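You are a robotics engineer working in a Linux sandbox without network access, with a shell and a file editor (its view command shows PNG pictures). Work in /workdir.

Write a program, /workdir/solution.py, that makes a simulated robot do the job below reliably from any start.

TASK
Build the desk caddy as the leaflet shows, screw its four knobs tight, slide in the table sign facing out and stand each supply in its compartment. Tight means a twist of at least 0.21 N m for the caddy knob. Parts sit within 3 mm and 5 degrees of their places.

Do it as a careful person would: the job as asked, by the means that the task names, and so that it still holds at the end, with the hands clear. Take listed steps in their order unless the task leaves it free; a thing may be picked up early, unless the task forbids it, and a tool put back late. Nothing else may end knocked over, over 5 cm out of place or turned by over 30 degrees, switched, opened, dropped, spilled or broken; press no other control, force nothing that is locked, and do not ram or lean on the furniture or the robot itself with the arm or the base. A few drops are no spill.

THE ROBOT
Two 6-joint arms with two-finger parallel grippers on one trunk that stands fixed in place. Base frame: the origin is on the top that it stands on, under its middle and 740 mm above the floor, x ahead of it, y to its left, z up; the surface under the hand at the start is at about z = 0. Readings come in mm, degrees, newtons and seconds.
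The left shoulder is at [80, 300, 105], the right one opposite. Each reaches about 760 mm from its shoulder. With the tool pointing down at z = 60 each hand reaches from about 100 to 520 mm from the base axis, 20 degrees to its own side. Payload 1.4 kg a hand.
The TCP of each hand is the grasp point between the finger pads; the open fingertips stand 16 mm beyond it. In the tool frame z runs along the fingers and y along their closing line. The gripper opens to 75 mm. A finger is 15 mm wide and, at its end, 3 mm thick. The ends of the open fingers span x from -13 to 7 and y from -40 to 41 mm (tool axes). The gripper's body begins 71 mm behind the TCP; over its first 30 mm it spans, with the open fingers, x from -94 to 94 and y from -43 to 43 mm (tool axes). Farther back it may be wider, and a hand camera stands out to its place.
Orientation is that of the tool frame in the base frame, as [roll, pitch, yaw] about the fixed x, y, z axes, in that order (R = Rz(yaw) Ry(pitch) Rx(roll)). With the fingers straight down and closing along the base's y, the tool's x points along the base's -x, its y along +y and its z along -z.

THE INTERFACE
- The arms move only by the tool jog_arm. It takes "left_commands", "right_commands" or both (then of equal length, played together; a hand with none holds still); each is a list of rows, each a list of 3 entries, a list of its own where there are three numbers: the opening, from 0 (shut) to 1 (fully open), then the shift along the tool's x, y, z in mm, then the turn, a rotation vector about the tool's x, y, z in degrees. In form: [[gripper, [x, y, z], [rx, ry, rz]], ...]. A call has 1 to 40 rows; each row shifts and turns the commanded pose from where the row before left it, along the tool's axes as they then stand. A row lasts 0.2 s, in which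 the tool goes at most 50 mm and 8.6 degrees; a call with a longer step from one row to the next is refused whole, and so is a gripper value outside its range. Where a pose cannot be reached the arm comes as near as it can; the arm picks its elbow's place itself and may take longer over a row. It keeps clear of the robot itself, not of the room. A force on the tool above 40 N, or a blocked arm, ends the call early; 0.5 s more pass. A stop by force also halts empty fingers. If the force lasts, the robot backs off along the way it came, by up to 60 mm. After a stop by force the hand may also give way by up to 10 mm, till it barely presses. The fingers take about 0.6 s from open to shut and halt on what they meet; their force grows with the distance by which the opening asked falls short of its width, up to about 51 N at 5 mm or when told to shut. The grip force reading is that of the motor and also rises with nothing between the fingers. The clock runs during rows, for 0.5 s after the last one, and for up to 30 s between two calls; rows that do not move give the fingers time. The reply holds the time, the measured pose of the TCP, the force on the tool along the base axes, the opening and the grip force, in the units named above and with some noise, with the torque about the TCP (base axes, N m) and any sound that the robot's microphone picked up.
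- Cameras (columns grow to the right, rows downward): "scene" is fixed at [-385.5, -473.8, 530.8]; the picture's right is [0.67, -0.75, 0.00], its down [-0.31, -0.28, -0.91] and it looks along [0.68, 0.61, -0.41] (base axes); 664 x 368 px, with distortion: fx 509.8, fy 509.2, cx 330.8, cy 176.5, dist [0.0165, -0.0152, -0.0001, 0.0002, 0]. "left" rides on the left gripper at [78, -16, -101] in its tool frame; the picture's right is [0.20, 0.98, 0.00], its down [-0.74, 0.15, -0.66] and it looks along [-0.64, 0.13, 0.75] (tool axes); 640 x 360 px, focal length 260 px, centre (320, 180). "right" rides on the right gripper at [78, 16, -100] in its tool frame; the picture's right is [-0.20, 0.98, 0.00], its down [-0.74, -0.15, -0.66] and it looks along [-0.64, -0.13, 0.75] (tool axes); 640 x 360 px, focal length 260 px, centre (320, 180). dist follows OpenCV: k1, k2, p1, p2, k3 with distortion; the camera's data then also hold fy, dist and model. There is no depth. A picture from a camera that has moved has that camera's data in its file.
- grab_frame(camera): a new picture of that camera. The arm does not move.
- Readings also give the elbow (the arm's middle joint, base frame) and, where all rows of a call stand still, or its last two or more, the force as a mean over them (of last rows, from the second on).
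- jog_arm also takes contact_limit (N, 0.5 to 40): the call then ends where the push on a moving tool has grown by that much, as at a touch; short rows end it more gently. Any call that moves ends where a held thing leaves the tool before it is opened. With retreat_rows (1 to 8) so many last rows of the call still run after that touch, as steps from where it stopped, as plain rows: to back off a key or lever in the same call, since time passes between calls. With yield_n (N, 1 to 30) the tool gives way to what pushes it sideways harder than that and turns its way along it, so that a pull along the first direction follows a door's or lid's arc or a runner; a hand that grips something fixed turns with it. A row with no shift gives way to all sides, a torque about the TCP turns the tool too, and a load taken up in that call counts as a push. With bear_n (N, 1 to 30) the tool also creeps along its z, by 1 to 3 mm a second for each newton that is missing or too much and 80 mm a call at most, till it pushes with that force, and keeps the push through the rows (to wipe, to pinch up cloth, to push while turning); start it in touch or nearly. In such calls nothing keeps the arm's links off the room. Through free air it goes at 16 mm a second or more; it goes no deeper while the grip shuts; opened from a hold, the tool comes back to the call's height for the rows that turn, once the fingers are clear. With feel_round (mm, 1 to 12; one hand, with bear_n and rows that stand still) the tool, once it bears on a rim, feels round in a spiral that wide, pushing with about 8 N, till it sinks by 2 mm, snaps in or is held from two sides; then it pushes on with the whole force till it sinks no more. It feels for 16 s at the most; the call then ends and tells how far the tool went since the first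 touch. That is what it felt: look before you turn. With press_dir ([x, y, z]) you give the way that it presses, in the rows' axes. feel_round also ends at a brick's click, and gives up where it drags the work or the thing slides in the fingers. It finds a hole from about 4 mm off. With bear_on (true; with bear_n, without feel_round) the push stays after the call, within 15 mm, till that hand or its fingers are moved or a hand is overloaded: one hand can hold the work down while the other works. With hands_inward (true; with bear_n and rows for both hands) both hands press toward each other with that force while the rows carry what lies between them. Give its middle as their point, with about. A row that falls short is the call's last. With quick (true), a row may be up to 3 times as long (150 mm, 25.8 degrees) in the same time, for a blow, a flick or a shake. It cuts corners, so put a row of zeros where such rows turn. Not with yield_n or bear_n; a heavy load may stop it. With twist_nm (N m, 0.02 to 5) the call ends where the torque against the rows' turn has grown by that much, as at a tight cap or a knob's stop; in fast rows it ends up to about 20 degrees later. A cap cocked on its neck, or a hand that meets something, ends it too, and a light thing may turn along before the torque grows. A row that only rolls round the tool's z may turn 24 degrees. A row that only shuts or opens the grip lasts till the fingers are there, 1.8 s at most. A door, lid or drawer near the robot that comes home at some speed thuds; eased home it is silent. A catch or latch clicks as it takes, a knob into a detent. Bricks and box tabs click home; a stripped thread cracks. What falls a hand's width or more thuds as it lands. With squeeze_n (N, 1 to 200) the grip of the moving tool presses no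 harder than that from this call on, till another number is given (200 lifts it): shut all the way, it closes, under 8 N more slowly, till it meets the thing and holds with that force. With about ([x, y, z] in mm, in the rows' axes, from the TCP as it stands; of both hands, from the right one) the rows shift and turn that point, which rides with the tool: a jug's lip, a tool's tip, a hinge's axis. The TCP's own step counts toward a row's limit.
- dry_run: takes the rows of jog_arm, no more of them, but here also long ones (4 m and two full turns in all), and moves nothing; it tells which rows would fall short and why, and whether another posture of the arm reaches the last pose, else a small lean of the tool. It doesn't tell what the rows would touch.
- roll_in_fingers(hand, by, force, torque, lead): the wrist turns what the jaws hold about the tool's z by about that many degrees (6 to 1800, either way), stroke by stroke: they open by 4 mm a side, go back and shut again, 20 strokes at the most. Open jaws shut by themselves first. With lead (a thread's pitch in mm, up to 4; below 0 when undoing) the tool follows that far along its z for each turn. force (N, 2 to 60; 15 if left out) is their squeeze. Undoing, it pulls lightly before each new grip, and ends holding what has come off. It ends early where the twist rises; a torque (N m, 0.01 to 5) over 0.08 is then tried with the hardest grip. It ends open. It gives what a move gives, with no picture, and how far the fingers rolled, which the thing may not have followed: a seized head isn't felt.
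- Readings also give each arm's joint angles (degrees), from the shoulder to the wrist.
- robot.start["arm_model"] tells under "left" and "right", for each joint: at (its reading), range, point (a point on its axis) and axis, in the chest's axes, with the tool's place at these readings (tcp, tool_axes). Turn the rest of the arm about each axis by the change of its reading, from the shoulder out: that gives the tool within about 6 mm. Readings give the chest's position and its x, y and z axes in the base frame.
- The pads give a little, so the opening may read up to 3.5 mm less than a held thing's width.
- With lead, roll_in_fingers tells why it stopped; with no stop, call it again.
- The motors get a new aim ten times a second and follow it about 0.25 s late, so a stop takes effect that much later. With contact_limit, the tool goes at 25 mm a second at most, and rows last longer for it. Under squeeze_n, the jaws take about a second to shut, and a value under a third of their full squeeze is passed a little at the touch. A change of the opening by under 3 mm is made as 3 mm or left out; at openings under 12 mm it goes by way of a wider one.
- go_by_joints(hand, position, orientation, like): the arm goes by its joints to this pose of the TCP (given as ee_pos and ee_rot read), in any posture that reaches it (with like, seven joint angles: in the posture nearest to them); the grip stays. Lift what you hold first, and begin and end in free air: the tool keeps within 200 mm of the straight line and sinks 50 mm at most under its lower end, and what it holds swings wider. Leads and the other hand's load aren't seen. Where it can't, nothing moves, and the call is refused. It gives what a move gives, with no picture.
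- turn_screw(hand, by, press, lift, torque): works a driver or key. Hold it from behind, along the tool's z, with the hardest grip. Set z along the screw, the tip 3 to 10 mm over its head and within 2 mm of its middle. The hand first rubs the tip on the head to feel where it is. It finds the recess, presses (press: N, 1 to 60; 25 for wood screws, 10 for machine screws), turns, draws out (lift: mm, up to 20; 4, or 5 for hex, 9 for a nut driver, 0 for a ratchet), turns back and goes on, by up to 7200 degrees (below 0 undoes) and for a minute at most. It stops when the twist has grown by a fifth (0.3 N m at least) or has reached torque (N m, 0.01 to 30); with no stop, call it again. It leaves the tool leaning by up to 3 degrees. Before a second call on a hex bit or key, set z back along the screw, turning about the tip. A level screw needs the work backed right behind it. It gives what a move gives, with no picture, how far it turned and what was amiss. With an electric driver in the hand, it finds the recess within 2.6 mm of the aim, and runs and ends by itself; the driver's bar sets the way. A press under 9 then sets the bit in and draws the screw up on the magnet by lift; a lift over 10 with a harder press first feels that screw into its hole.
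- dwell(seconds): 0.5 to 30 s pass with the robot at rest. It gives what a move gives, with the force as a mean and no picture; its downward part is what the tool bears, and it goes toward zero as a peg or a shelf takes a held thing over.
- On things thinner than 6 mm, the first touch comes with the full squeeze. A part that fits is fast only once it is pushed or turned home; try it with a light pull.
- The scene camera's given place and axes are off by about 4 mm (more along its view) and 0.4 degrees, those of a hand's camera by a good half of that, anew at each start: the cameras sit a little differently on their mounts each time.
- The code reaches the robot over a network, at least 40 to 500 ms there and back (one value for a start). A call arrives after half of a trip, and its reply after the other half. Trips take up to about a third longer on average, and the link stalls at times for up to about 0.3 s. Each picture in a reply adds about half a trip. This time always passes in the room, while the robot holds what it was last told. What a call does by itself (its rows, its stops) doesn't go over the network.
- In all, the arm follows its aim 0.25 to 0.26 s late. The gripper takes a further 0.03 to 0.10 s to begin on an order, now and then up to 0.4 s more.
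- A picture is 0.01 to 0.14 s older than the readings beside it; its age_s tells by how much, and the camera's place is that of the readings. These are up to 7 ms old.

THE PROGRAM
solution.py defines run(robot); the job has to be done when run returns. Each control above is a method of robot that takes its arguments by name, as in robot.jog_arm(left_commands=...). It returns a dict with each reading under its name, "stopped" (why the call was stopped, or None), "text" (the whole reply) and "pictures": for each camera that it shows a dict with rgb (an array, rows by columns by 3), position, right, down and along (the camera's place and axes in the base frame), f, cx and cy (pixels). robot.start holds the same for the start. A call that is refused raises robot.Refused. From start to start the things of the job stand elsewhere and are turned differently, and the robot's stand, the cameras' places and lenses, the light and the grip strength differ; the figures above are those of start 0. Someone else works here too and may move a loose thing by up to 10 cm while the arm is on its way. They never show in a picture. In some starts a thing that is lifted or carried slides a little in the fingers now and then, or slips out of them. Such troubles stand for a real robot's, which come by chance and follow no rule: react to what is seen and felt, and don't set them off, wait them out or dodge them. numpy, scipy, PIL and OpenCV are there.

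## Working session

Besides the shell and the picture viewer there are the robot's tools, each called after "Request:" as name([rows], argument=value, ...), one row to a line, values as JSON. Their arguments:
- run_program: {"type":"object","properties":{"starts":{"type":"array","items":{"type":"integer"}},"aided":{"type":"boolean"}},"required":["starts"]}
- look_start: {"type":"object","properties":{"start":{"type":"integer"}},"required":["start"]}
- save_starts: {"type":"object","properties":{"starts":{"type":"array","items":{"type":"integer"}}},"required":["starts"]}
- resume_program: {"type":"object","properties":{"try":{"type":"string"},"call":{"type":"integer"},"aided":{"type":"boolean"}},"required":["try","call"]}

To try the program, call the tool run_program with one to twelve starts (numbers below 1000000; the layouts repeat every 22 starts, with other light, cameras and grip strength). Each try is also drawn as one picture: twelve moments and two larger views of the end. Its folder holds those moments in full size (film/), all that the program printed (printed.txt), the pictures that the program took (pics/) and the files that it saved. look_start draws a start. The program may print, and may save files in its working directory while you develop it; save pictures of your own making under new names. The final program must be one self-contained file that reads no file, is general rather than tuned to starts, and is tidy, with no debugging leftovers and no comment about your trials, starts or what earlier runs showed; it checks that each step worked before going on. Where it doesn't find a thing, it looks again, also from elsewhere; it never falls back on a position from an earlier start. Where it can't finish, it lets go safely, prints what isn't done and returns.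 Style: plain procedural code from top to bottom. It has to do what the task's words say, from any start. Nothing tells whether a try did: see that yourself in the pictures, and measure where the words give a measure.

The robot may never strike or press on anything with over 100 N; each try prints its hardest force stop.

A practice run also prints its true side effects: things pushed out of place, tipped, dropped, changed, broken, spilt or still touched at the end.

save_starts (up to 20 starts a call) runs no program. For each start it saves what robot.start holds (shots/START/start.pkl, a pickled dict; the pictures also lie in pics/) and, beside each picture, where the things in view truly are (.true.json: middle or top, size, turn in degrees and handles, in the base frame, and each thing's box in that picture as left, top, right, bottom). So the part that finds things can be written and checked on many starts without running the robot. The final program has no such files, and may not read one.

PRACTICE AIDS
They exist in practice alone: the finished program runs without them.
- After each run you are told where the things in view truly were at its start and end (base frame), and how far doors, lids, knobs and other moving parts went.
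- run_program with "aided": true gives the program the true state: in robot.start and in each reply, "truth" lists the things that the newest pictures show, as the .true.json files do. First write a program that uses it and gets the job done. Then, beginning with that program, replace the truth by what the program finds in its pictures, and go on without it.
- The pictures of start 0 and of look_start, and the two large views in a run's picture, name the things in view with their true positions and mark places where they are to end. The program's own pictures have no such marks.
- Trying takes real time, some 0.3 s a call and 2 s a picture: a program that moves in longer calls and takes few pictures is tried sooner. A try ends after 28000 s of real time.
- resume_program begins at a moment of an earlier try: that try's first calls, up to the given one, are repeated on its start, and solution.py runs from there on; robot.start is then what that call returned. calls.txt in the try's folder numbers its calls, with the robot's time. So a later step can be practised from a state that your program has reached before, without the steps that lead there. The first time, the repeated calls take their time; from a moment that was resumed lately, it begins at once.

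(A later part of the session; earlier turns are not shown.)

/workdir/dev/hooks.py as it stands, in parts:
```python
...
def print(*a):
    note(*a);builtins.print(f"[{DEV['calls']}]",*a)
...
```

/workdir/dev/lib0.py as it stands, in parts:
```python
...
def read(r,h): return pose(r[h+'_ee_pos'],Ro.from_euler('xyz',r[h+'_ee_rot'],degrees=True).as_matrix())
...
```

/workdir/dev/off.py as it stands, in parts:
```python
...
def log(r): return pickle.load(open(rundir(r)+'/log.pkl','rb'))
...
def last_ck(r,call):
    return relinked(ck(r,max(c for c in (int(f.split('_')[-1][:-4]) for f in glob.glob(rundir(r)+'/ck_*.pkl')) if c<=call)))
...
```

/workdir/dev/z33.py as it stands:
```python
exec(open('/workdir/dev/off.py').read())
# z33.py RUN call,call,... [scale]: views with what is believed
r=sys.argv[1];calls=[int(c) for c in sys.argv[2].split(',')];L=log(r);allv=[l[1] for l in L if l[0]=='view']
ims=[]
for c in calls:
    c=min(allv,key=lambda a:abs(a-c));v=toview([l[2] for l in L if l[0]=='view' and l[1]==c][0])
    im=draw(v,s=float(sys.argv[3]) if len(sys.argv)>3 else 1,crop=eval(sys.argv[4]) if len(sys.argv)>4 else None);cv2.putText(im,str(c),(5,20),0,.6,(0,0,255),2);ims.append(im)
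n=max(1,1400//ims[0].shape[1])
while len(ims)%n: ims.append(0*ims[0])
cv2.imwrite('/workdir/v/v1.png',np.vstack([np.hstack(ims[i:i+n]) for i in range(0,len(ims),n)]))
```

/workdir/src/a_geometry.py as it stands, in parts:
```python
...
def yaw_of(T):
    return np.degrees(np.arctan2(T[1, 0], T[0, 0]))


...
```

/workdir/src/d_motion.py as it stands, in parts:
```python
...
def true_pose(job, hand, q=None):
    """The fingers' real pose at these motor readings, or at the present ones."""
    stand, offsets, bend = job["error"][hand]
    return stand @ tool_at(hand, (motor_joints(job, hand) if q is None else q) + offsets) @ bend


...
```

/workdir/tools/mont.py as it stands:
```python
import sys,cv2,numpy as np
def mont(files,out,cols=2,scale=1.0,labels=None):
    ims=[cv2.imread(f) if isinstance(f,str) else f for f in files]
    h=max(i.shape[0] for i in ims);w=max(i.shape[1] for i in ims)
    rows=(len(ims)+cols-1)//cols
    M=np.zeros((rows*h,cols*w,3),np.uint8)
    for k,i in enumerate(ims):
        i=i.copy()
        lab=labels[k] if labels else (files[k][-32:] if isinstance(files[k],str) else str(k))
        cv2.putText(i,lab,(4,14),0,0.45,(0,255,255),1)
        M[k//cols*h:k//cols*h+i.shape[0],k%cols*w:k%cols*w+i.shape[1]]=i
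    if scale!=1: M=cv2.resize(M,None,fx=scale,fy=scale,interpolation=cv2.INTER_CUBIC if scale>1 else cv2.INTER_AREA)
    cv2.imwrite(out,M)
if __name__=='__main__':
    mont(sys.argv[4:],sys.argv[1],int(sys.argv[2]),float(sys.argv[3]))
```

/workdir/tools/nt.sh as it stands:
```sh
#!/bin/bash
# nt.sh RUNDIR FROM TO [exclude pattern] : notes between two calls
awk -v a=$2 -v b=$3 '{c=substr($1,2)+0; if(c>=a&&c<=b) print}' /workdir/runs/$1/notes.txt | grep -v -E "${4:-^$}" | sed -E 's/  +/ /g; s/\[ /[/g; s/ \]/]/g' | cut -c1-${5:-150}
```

View /workdir/v/v1.png

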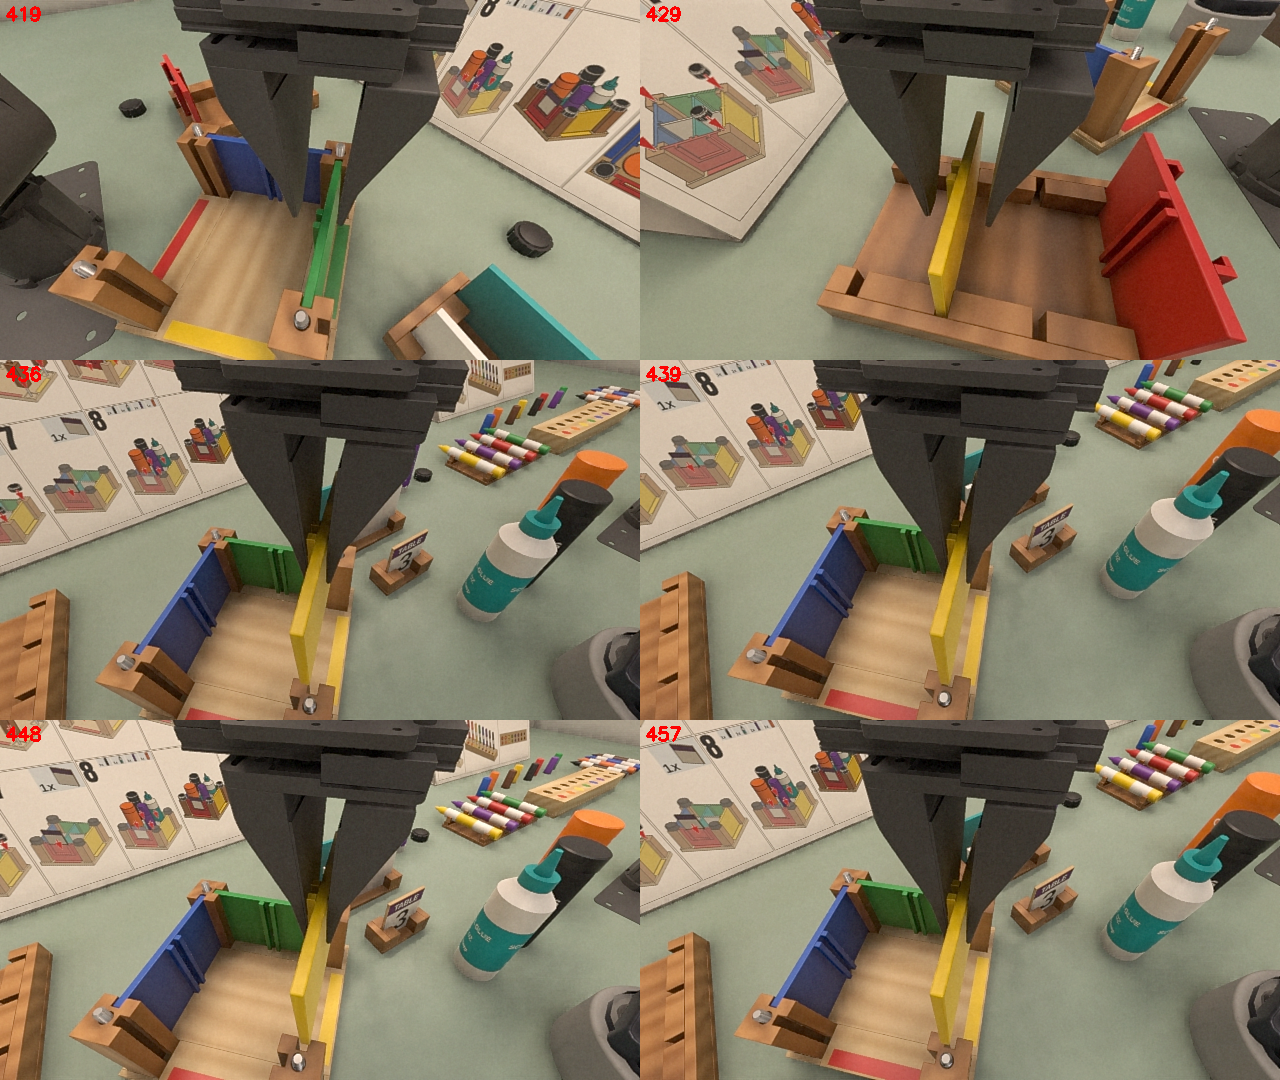

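```bash
cd /workdir && python3 dev/z33.py 064_start1023 154,159,189,199,204,224,236,241,266,330,335,355 1.3 "(320,190,175,150)"; bash tools/nt.sh 064_start1023 145 356 "lag|signs|line up|settle|reach miss|locate caddy" 130 | head -120
```

```text
[149 257s] locate post 0.98 0.94 [0.6 0.45 -0.85 -0.65 -0.51 0.81]
[152 259s] locate post 0.7 0.91 [-0.03 0.63 0.55 -0.26 -0.6 0.58]
[154 261s] locate post 0.92 0.88 [-0.72 -0.25 -0.22 0.18 1.02 -1.49]
[154 261s] at grasp [0.37 -0.43 -0.05 -1.21 -0.3 -1.29]
[155 264s] width 23.5 24.0
[158 267s] in hand post 0.82 0.82 [0.31 -1.12 -0.08 0.12 0.77 2.66] [0.31 -1.12 -0.08 0.12 0.77 2.66]
[161 271s] in hand post 0.82 0.82 [-0.03 0.06 0.03 0.11 0.01 -0.03] [0.28 0.09 0.02 0.11 0.79 2.63]
[161 271s] CHECKPOINT over the seat post
[164 275s] in hand post 0.78 0.78 [0.01 -0.15 -0.15 0.09 0.08 0.1] [0.31 -0.09 -0.15 0.14 0.87 2.75]
[166 277s] in hand post 0.81 0.81 [0. -0.05 -0.11 0.08 0.04 -0.02] [0.31 -0.02 -0.12 0.19 0.83 2.64]
[168 280s] in hand post 0.8 0.8 [-0.01 -0.03 -0.11 0.19 0.1 0.15] [0.3 -0.02 -0.17 0.32 0.92 2.8]
[169 282s] lower 66.5 [-0. 0.63 72.19 -0.65 0.33 0.05] [2.4, -0.1, 5.8]
[170 284s] lower 85.5 [0.54 0.46 84.75 -0.19 -0.1 0.16] [-2.6, 1.3, -2.9]
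[172 286s] in hand post 0.8 0.8 [0.03 -0.03 0.03 0.03 -0.05 -0.1] [0.33 -0.04 -0.09 0.17 0.78 2.57]
[174 289s] in hand post 0.8 0.8 [0.04 -0.01 0.03 0.01 -0.06 -0.04] [0.35 -0.03 -0.09 0.19 0.77 2.6]
[176 291s] in hand post 0.79 0.79 [0.02 -0.01 0.04 -0.04 -0.02 0.03] [0.33 -0.03 -0.08 0.15 0.81 2.67]
[177 293s] lower 66.5 [0.03 -0.75 67.37 -0.42 -0.12 0.06] [3.9, 0.0, 2.4]
[178 295s] lower 56.44 [0.39 -0.56 58.96 -0.41 -0.12 0.16] [3.1, -1.6, 1.9]
[179 296s] lower 48.38 [0.3 -0.45 50.56 -0.41 -0.12 0.16] [2.3, -0.1, 1.7]
[180 298s] lower 40.31 [0.22 -0.49 42.63 -0.42 -0.31 0.11] [0.0, 0.1, 2.0]
[181 299s] lower 32.25 [0.71 -1.5 34.16 -0.52 -0.3 0.22] [-0.5, -0.2, 2.3]
[182 301s] lower 24.19 [0.67 -0.76 25.66 -0.52 -0.3 0.12] [0.6, -0.1, 2.1]
[183 302s] lower 16.12 [0.22 -0.75 18.26 -0.51 -0.3 0.12] [0.3, 1.1, 0.5]
[184 304s] lower 8.06 [0.25 -0.87 9.64 -0.42 -0.4 0.14] [0.3, -0.6, 1.7]
[185 305s] lower -3.0 [0.75 -1.06 1.39 -0.52 -0.3 0.22] [0.1, -0.1, 3.7]
[189 310s] seated post 0.94 0.95 [0.98 0.11 2.8 0.42 -1.47 -1.35]
[189 310s] CHECKPOINT before post
[189 310s] direct post 1.98
[189 310s] choice building_plans build left post 15.0 [-54. 54. 6.6] -90.0
[192 314s] locate post 0.9 0.94 [-1.02 0.78 -0.41 0.06 0.55 -0.67]
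[195 317s] locate post 0.92 0.93 [0.41 -1.2 0.01 -0.01 0.08 0.21]
[197 319s] locate post 0.99 0.94 [0.36 -0.16 0.35 -0.36 0.19 0.89]
[199 321s] locate post 0.9 0.95 [-0.23 0.51 -0.1 0.17 -0.05 -1.06]
[199 321s] at grasp [-0.23 -0.14 1.41 -0.12 0.23 -0.39]
[200 324s] width 23.2 24.0
[203 326s] in hand post 0.82 0.82 [-0.02 0.51 0.11 0.86 0.04 -0.14] [-0.02 0.51 0.11 0.86 0.04 -0.14]
[206 331s] in hand post 0.85 0.85 [0.04 -0.04 -0.18 0.14 -0.65 0.08] [0.02 0.47 -0.07 1. -0.61 -0.07]
[206 331s] CHECKPOINT over the seat post
[209 334s] in hand post 0.83 0.83 [-0.01 -0.06 -0.19 0.03 -0.44 0.02] [-0.01 0.44 -0.17 0.96 -0.73 -0.09]
[211 337s] in hand post 0.85 0.85 [0.06 -0. -0.08 0.05 -0.13 0.04] [0.05 0.47 -0.15 1.01 -0.74 -0.05]
[212 339s] lower 66.5 [0.23 0.45 68.02 0.37 -0.17 0.21] [1.8, 2.1, 1.7]
[213 341s] lower 56.44 [-0.27 0.53 56.39 0.36 -0.37 0.21] [2.9, 1.5, 1.9]
[214 342s] lower 48.38 [-0.15 0.47 49.41 0.26 -0.07 0.04] [1.3, 0.8, 0.7]
[215 344s] lower 40.31 [-0.26 0.69 41.01 0.27 -0.08 0.04] [1.2, 1.2, 2.1]
[216 345s] lower 32.25 [-0.57 0.61 32.33 0.27 0.02 0.04] [1.9, 1.9, 1.6]
[217 347s] lower 24.19 [-0.59 0.24 25.49 0.18 -0.18 0.16] [-1.4, 0.9, 1.7]
[218 348s] lower 16.12 [-1.2 0.17 17.51 0.18 -0.18 0.26] [0.1, -0.5, 2.9]
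[219 350s] lower 8.06 [-1.62 -0.19 8.09 0.29 0.12 0.34] [1.4, -0.4, 2.1]
[220 351s] lower -3.0 [-2.48 -0.42 -0.87 0.19 0.22 0.26] [0.7, -0.8, 3.9]
[224 356s] seated post 0.8 0.96 [-1.51 0.02 -3.79 1.33 1.16 -0.51]
[224 356s] CHECKPOINT before post
[224 356s] direct post 2.44
[224 356s] choice building_plans build left post 30.0 [54. -54. 6.6] -180.0
[227 360s] locate post 0.84 0.95 [3.06 -1.44 1.62 1.05 -0.7 -0.19]
[230 363s] locate post 0.69 0.95 [-0.34 0.46 -0.42 0.41 0.34 2.24]
[232 366s] locate post 0.97 0.91 [0.88 -0.76 -0.57 -1.39 0.25 -4.14]
[234 368s] locate post 0.89 0.94 [-0.78 0.05 0.9 0.86 -0.84 1.87]
[236 370s] locate post 0.93 0.9 [0.69 0.06 -0.39 -0.68 0.61 -2.02]
[236 370s] at grasp [1.92 0.68 -0.74 -1.53 -0.31 -1.05]
[237 372s] width 23.2 24.0
[240 375s] in hand post 0.87 0.87 [-0.89 -0.4 0.25 -0.33 -0.31 1.2] [-0.89 -0.4 0.25 -0.33 -0.31 1.2]
[243 381s] in hand post 0.87 0.87 [0.35 -0.11 -0.49 -0.29 0.79 -1.06] [-0.53 -0.51 -0.24 -0.62 0.47 0.14]
[243 381s] CHECKPOINT over the seat post
[246 385s] in hand post 0.86 0.86 [0.11 -0.03 -0.13 -0.02 0.1 -0.4] [-0.6 -0.48 -0.13 -0.5 0.18 0.27]
[248 388s] in hand post 0.8 0.8 [0.21 0.01 -0.2 -0.16 0.28 -0.16] [-0.39 -0.48 -0.33 -0.65 0.46 0.1]
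[249 390s] lower 66.5 [-0.73 0.01 73.32 -0.73 -0.26 -0.08] [-0.5, -0.4, 9.2]
[250 392s] lower 85.5 [0.26 0.52 84.14 0.21 -0.22 0.] [-1.7, 1.0, -2.6]
[252 394s] in hand post 0.82 0.82 [0.1 0.01 -0.12 -0.07 0.14 -0.08] [-0.46 -0.48 -0.3 -0.63 0.46 0.12]
[253 396s] lower 66.5 [-0.17 0.44 66.84 -0.1 0.12 -0.22] [0.7, -1.5, 2.5]
[254 398s] lower 56.44 [-0.29 -0.01 57.12 -0.1 0.13 -0.12] [0.6, -1.5, 1.0]
[255 399s] lower 48.38 [0.3 0.85 47.85 -0.19 0.04 0.03] [-0.9, -1.6, 1.5]
[256 401s] lower 40.31 [-0.24 0.37 40.56 -0.28 0.04 -0.12] [-0.4, -1.3, 1.7]
[257 402s] lower 32.25 [0.2 0.86 32.52 -0.1 0.04 0.09] [-0.3, -1.4, 1.3]
[258 404s] lower 24.19 [0.72 0.47 23.88 -0.28 0.03 -0.02] [-0.6, -2.4, 2.3]
[259 405s] lower 16.12 [0.34 1.09 15.05 -0.19 0.04 0.03] [-0.1, -0.1, 1.8]
[260 407s] lower 8.06 [0.87 -0. 8.64 -0.54 -0.05 0.02] [-1.4, -0.6, 0.9]
[261 408s] lower -3.0 [1.12 0.1 2.63 -0.45 -0.06 -0.02] [-1.8, -1.4, 6.8]
[262 411s] jiggle [1.03 0.92 -0.18 -0.28 0.02 -0.23]
[266 415s] seated post 0.96 0.99 [-0.84 -0.31 0.93 -0.53 0.14 0.5]
[266 415s] CHECKPOINT before post
[266 415s] direct post inf
[266 415s] choice building_plans slide_caddy left post 15.0 [213.7 229.52 -0.2] 45.18
[276 436s] width 23.5 24
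[281 444s] CHECKPOINT before post
[281 444s] direct post inf
[281 444s] choice building_plans slide_caddy left post 15.0 [207.42 214.55 -0.35] 36.1
[289 468s] width 32.0 24
[294 477s] CHECKPOINT before post
[294 477s] direct post inf
[294 477s] choice building_plans slide_caddy left post 15.0 [202.46 204.06 -0.62] 43.32
[302 497s] width 32.0 24
[307 504s] CHECKPOINT before post
[307 504s] direct post inf
[307 504s] choice building_plans slide_caddy left post 15.0 [201.94 201.87 -0.32] 42.12
[315 523s] width 23.2 24
[320 530s] CHECKPOINT before post
[320 530s] direct post 2.12
[320 530s] choice building_plans build left post 15.0 [-54. -54. 6.6] -180.0
[323 538s] locate post 0.95 0.94 [-0.97 -0.62 -0.68 0.64 -0.09 0.28]
[326 541s] locate post 0.97 0.94 [-0.05 -0.02 0.61 0.28 -0.04 -0.07]
[328 543s] locate post 0.97 0.95 [-0.13 0.01 0.67 0.27 0.16 0.42]
[330 545s] locate post 0.94 0.95 [-0.28 0.48 -0.64 -0.01 -0.02 -0.19]
[330 545s] at grasp [0.41 -0.55 -1.1 -0.26 0.17 0.09]
[331 548s] width 23.2 24.0
[334 550s] in hand post 0.95 0.95 [0.05 -0.12 0.09 0.17 0.04 0.36] [0.05 -0.12 0.09 0.17 0.04 0.36]
[337 558s] in hand post 0.91 0.91 [-0.02 0.46 -0.92 -1.2 -0.42 -0.53] [0.02 0.34 -0.83 -1.03 -0.38 -0.17]
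[337 558s] CHECKPOINT over the seat post
[340 562s] in hand post 0.91 0.91 [-0.01 0.13 -0.35 -0.57 -0.15 -0.17] [0.03 0.24 -0.72 -1. -0.33 -0.08]
[342 565s] in hand post 0.93 0.93 [0.02 -0.05 0.11 0.09 0.01 0.08] [0.04 0.19 -0.61 -0.91 -0.31 -0.]
[343 567s] lower 66.5 [0.31 0.25 66.86 0.24 0.14 -0.11] [1.1, 1.1, 3.0]
[344 569s] lower 56.44 [0.36 0.08 57.18 0.35 0.23 -0.09] [2.0, 0.3, 1.7]
[345 570s] lower 48.38 [0.7 0.19 48.97 0.35 0.32 -0.16] [2.0, 2.1, 2.4]
[346 572s] lower 40.31 [0.41 -0.25 40.37 0.35 0.32 -0.06] [1.1, 0.0, 1.6]
[347 573s] lower 32.25 [0.85 -0.1 32.43 0.25 0.31 -0.16] [2.0, 1.1, 1.9]
[348 575s] lower 24.19 [0.36 -0.57 25.11 0.15 0.31 0.05] [0.8, 0.2, 2.6]
[349 576s] lower 16.12 [0.29 -0.82 17.24 0.25 0.31 0.14] [2.3, -1.3, 1.6]
[350 578s] lower 8.06 [0.66 -1.08 8.77 0.05 0.22 0.03] [0.3, -0.2, 2.1]
[351 579s] lower -3.0 [0.9 -0.68 -0.5 0.15 0.31 -0.05] [2.7, 1.1, 5.4]
[355 584s] seated post 0.98 0.96 [0.73 -1.91 1.9 -0.01 -0.06 1.5]
[355 584s] CHECKPOINT before red wall
```

View /workdir/v/v1.png

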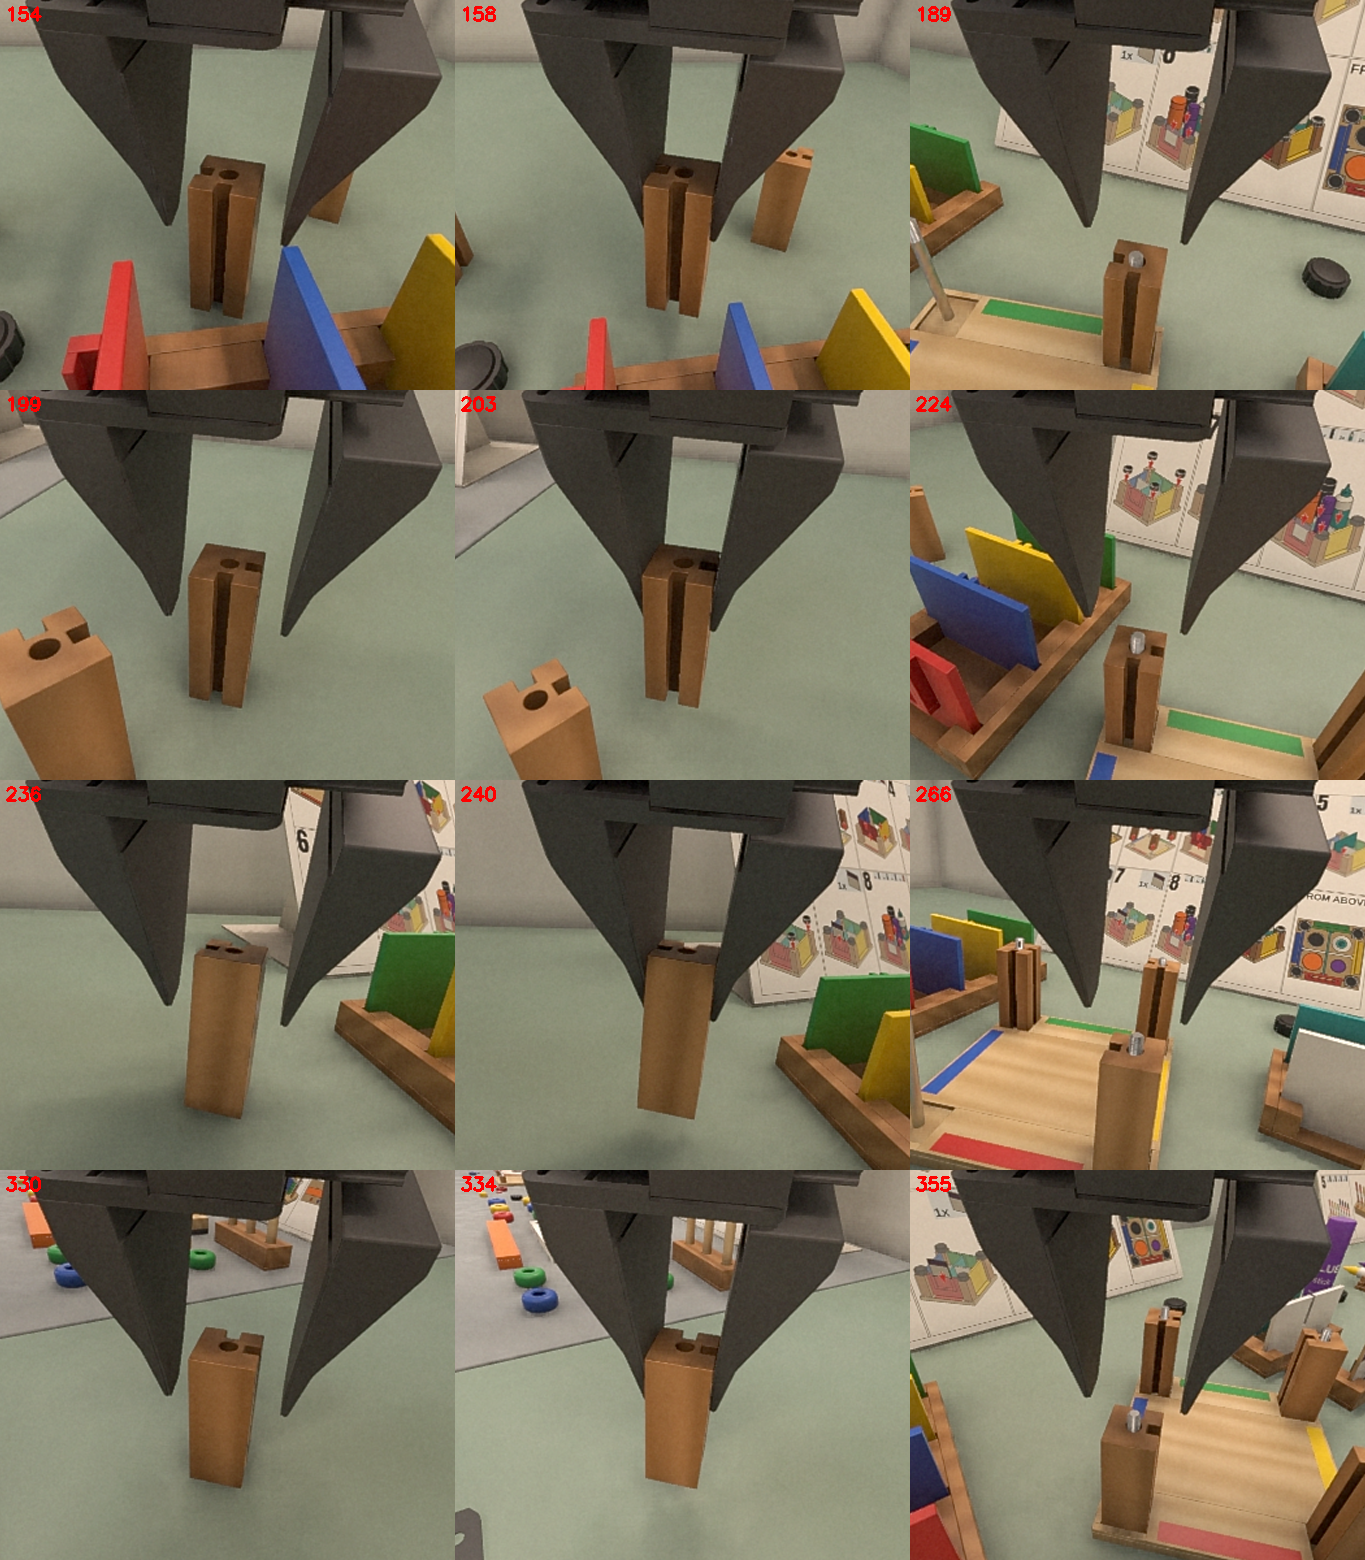

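```bash
cd /workdir && python3 dev/z33.py 064_start1023 270,274,281,287,294,300,307,313,320 1.3 "(320,190,175,150)"; bash tools/nt.sh 064_start1023 266 322 "lag|signs|line up|reach miss" 130 | head -70; cat > dev/z34.py <<'E'
exec(open('/workdir/dev/off.py').read())
r=sys.argv[1];a,b=int(sys.argv[2]),int(sys.argv[3]);job=last_ck(r,a)
for l in log(r):
    if l[0]=='call': R=l[4]
    if l[0]=='drive' and a<=l[1]<=b:
        h=l[2];aim=l[4][-1] if len(l[4]) else l[3];A=true_pose(job,h,aim);T=true_pose(job,h,l[6])
        print(l[1],h,'aim',A[:3,3],round(float(yaw_of(A)),1),'is',T[:3,3],round(float(yaw_of(T)),1),'F',R[h+'_wrist_force'],'M',R[h+'_moment'],R[h+'_gripper_width'],l[7])
E
python3 dev/z34.py 064_start1023 270 320
```

```text
[266 415s] locate caddy 0.75 0.84 [-0.95 -0.5 0.07 -0.05 0.2 0.29]
[266 415s] seated post 0.96 0.99 [-0.84 -0.31 0.93 -0.53 0.14 0.5]
[266 415s] CHECKPOINT before post
[266 415s] direct post inf
[266 415s] choice building_plans slide_caddy left post 15.0 [213.7 229.52 -0.2] 45.18
[269 426s] locate caddy 0.79 0.94 [-0.21 -0.49 -0.14 -0.03 -0.16 -0.09]
[272 429s] locate caddy 0.81 0.94 [-0.34 0.03 0.02 -0.04 0.02 -0.]
[274 431s] locate caddy 0.82 0.96 [-0.18 -0.03 -0.13 0.1 0.02 0.05]
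[275 433s] settle [0.26 -0.39 -0.97 -0.16 -0.12 -0.06]
[276 436s] width 23.5 24
[281 444s] locate caddy 0.31 0.39 [0.96 -10.67 -1.17 0.33 0.15 1.5]
[281 444s] locate caddy 0.7 0.93 [39.92 -19.47 -0.35 -0.07 -0.7 35.64]
[281 444s] CHECKPOINT before post
[281 444s] direct post inf
[281 444s] choice building_plans slide_caddy left post 15.0 [207.42 214.55 -0.35] 36.1
[284 462s] locate caddy 0.69 0.93 [-0.29 0.3 -0.11 1.13 0.52 -0.26]
[287 464s] locate caddy 0.64 0.94 [-0.27 -0.47 0.28 -0.56 -0.67 -0.17]
[288 466s] settle [-0.66 -0.47 -0.14 -0.24 -0.18 -0.07]
[289 468s] width 32.0 24
[294 477s] locate caddy 0.25 0.38 [2.23 -13. -0.29 1.01 0.19 -0.64]
[294 477s] locate caddy 0.75 0.92 [42.07 -20.98 -0.62 0. -0.73 36.74]
[294 477s] CHECKPOINT before post
[294 477s] direct post inf
[294 477s] choice building_plans slide_caddy left post 15.0 [202.46 204.06 -0.62] 43.32
[297 490s] locate caddy 0.69 0.94 [-0.04 -0.65 0.39 0.77 0.07 -0.76]
[300 493s] locate caddy 0.69 0.94 [-0.27 -0.32 0.36 -0.11 -0.14 0.17]
[301 495s] settle [-0.3 -0.31 -0.92 0.1 -0.36 0.23]
[302 497s] width 32.0 24
[307 504s] locate caddy 0.25 0.38 [0.69 0.6 2.88 -0.25 -0.5 -1.8]
[307 504s] locate caddy 0.82 0.91 [31.17 -19.35 -0.32 0.36 -0.47 28.49]
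[307 504s] CHECKPOINT before post
[307 504s] direct post inf
[307 504s] choice building_plans slide_caddy left post 15.0 [201.94 201.87 -0.32] 42.12
[310 516s] locate caddy 0.87 0.93 [-0.94 0.65 -0.01 0.49 0.5 -0.]
[313 519s] locate caddy 0.88 0.94 [0.19 -0.56 -0.27 -0.18 -0.26 -0.03]
[314 521s] settle [1.04 -0.02 -0.37 -0.18 -0.15 0.07]
[315 523s] width 23.2 24
[320 530s] locate caddy 0.93 0.92 [0.78 0.17 -0.38 0.58 -0.19 1.54]
[320 530s] CHECKPOINT before post
[320 530s] direct post 2.12
[320 530s] choice building_plans build left post 15.0 [-54. -54. 6.6] -180.0
271 left aim [271.3  189.71  83.58] -164.8 is [273.64 190.96  82.42] -164.9 F [0.0, -1.2, 2.2] M [0.07, 0.01, 0.04] 44.2 {}
273 left aim [268.97 188.82  84.7 ] -164.8 is [270.57 190.67  82.73] -164.7 F [-1.3, -1.3, 1.7] M [0.04, 0.01, 0.08] 44.2 {}
275 left aim [275.24 189.79  64.24] -164.9 is [276.44 191.14  63.14] -164.7 F [-0.6, -1.4, 0.5] M [0.05, 0.0, 0.07] 44.2 {}
276 left aim [275.24 189.79  64.24] -164.9 is [275.77 191.56  62.11] -165.0 F [-1.7, -0.3, 0.6] M [0.09, -0.03, 0.04] 23.5 {'squeeze_n': 200}
277 left aim [209.96 155.5   64.49] 135.2 is [212.6  154.83  62.99] 135.4 F [3.4, -2.1, 0.9] M [0.05, 0.04, 0.04] 23.5 {}
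278 left aim [209.96 155.5   64.08] 135.2 is [212.59 154.73  62.99] 135.0 F [2.1, -0.6, 0.1] M [0.1, 0.04, 0.1] 23.5 {}
279 left aim [209.96 155.5   64.08] 135.2 is [211.9  155.03  62.47] 135.1 F [1.1, -0.7, 0.1] M [0.06, -0.08, 0.04] 36.5 {}
280 left aim [209.96 155.5  114.08] 135.2 is [209.68 158.11 111.19] 135.2 F [0.0, 0.4, -2.7] M [0.0, -0.05, 0.01] 36.5 {}
283 left aim [204.61 156.03 105.88] 171.3 is [205.03 157.42 104.76] 171.0 F [1.3, -1.8, 1.1] M [-0.04, 0.0, -0.06] 44.5 {}
286 left aim [208.75 154.45  83.65] 170.9 is [209.21 155.51  82.24] 170.8 F [-0.3, -0.6, 2.3] M [0.03, 0.03, 0.02] 44.5 {}
288 left aim [214.32 153.24  64.31] 171.0 is [215.3  153.72  63.2 ] 171.0 F [-1.0, -0.5, 0.9] M [0.08, 0.0, 0.07] 44.5 {}
289 left aim [214.32 153.24  64.31] 171.0 is [215.15 153.86  63.11] 170.8 F [-0.7, -1.9, 2.7] M [0.07, 0.02, 0.07] 32.0 {'squeeze_n': 200}
290 left aim [193.91 141.    64.15] 126.4 is [200.48 139.17  64.28] 126.5 F [3.8, -1.4, 1.5] M [0.05, -0.06, 0.04] 32.0 {}
291 left aim [193.91 141.    65.38] 126.4 is [199.95 138.57  65.43] 126.3 F [2.1, 1.0, -3.1] M [0.0, -0.07, 0.04] 32.0 {}
292 left aim [193.91 141.    65.38] 126.4 is [196.79 139.83  64.86] 126.1 F [1.0, 0.7, -1.3] M [-0.02, -0.11, -0.01] 36.0 {}
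293 left aim [193.91 141.   115.38] 126.4 is [194.82 143.42 112.3 ] 126.5 F [-1.1, -0.3, -2.6] M [0.03, -0.06, 0.02] 36.0 {}
296 left aim [191.36 141.84 105.7 ] 163.5 is [193.65 140.6  104.1 ] 163.3 F [1.0, 0.5, 1.2] M [-0.05, 0.08, -0.06] 44.0 {}
299 left aim [194.41 139.97  84.13] 162.7 is [195.27 139.92  82.33] 163.0 F [-0.6, -1.4, 1.9] M [0.06, 0.0, 0.09] 44.0 {}
301 left aim [199.23 138.61  65.11] 162.7 is [200.05 138.25  64.29] 162.7 F [-0.5, -0.7, 2.1] M [0.05, 0.01, 0.07] 44.0 {}
302 left aim [199.23 138.61  65.11] 162.7 is [200.15 138.26  64.2 ] 162.6 F [-0.5, -0.8, 2.5] M [0.11, -0.01, 0.04] 32.0 {'squeeze_n': 200}
303 left aim [198.44 130.52  64.36] 133.3 is [199.38 134.73  64.2 ] 133.6 F [-1.1, 5.7, -0.5] M [-0.06, 0.03, 0.07] 32.0 {}
304 left aim [198.44 130.52  65.02] 133.3 is [199.18 134.73  64.31] 133.4 F [-1.6, 3.4, -2.9] M [-0.04, -0.06, 0.05] 32.0 {}
305 left aim [198.44 130.52  65.02] 133.3 is [198.57 134.13  64.41] 133.3 F [-0.8, 2.9, -1.6] M [0.05, -0.05, 0.06] 36.0 {}
306 left aim [198.44 130.52 115.02] 133.3 is [200.1  132.39 113.23] 133.4 F [0.4, 0.1, -1.6] M [0.0, -0.05, 0.04] 36.0 {}
309 left aim [188.66 139.19 106.18] 162.3 is [189.58 139.38 105.9 ] 161.9 F [1.9, -1.9, 1.8] M [-0.09, -0.02, -0.07] 44.0 {}
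312 left aim [194.43 137.33  83.61] 162.1 is [195.22 137.75  82.38] 162.3 F [-0.6, -2.3, 1.8] M [0.06, 0.01, 0.05] 44.0 {}
314 left aim [198.95 135.24  63.49] 162.0 is [198.68 135.99  62.33] 162.1 F [-0.8, -1.2, 1.8] M [0.09, 0.02, 0.08] 44.0 {}
315 left aim [198.95 135.24  63.49] 162.0 is [198.92 136.31  62.33] 162.1 F [-1.0, -1.4, 2.9] M [0.05, -0.07, 0.03] 23.2 {'squeeze_n': 200}
316 left aim [195.76 127.73  63.78] 132.0 is [195.32 129.63  62.36] 132.9 F [2.2, -0.9, 1.0] M [0.07, 0.05, 0.14] 23.2 {}
317 left aim [195.76 127.73  63.52] 132.0 is [195.42 129.64  62.36] 132.9 F [2.5, -1.2, 1.1] M [0.12, 0.04, 0.19] 23.2 {}
318 left aim [195.76 127.73  63.52] 132.0 is [195.92 129.44  62.18] 132.5 F [2.2, -1.1, 1.5] M [0.09, 0.04, 0.12] 36.2 {}
319 left aim [195.76 127.73 113.52] 132.0 is [197.45 128.4  110.47] 132.2 F [-0.9, 0.8, -2.8] M [0.02, -0.07, 0.06] 36.2 {}
```

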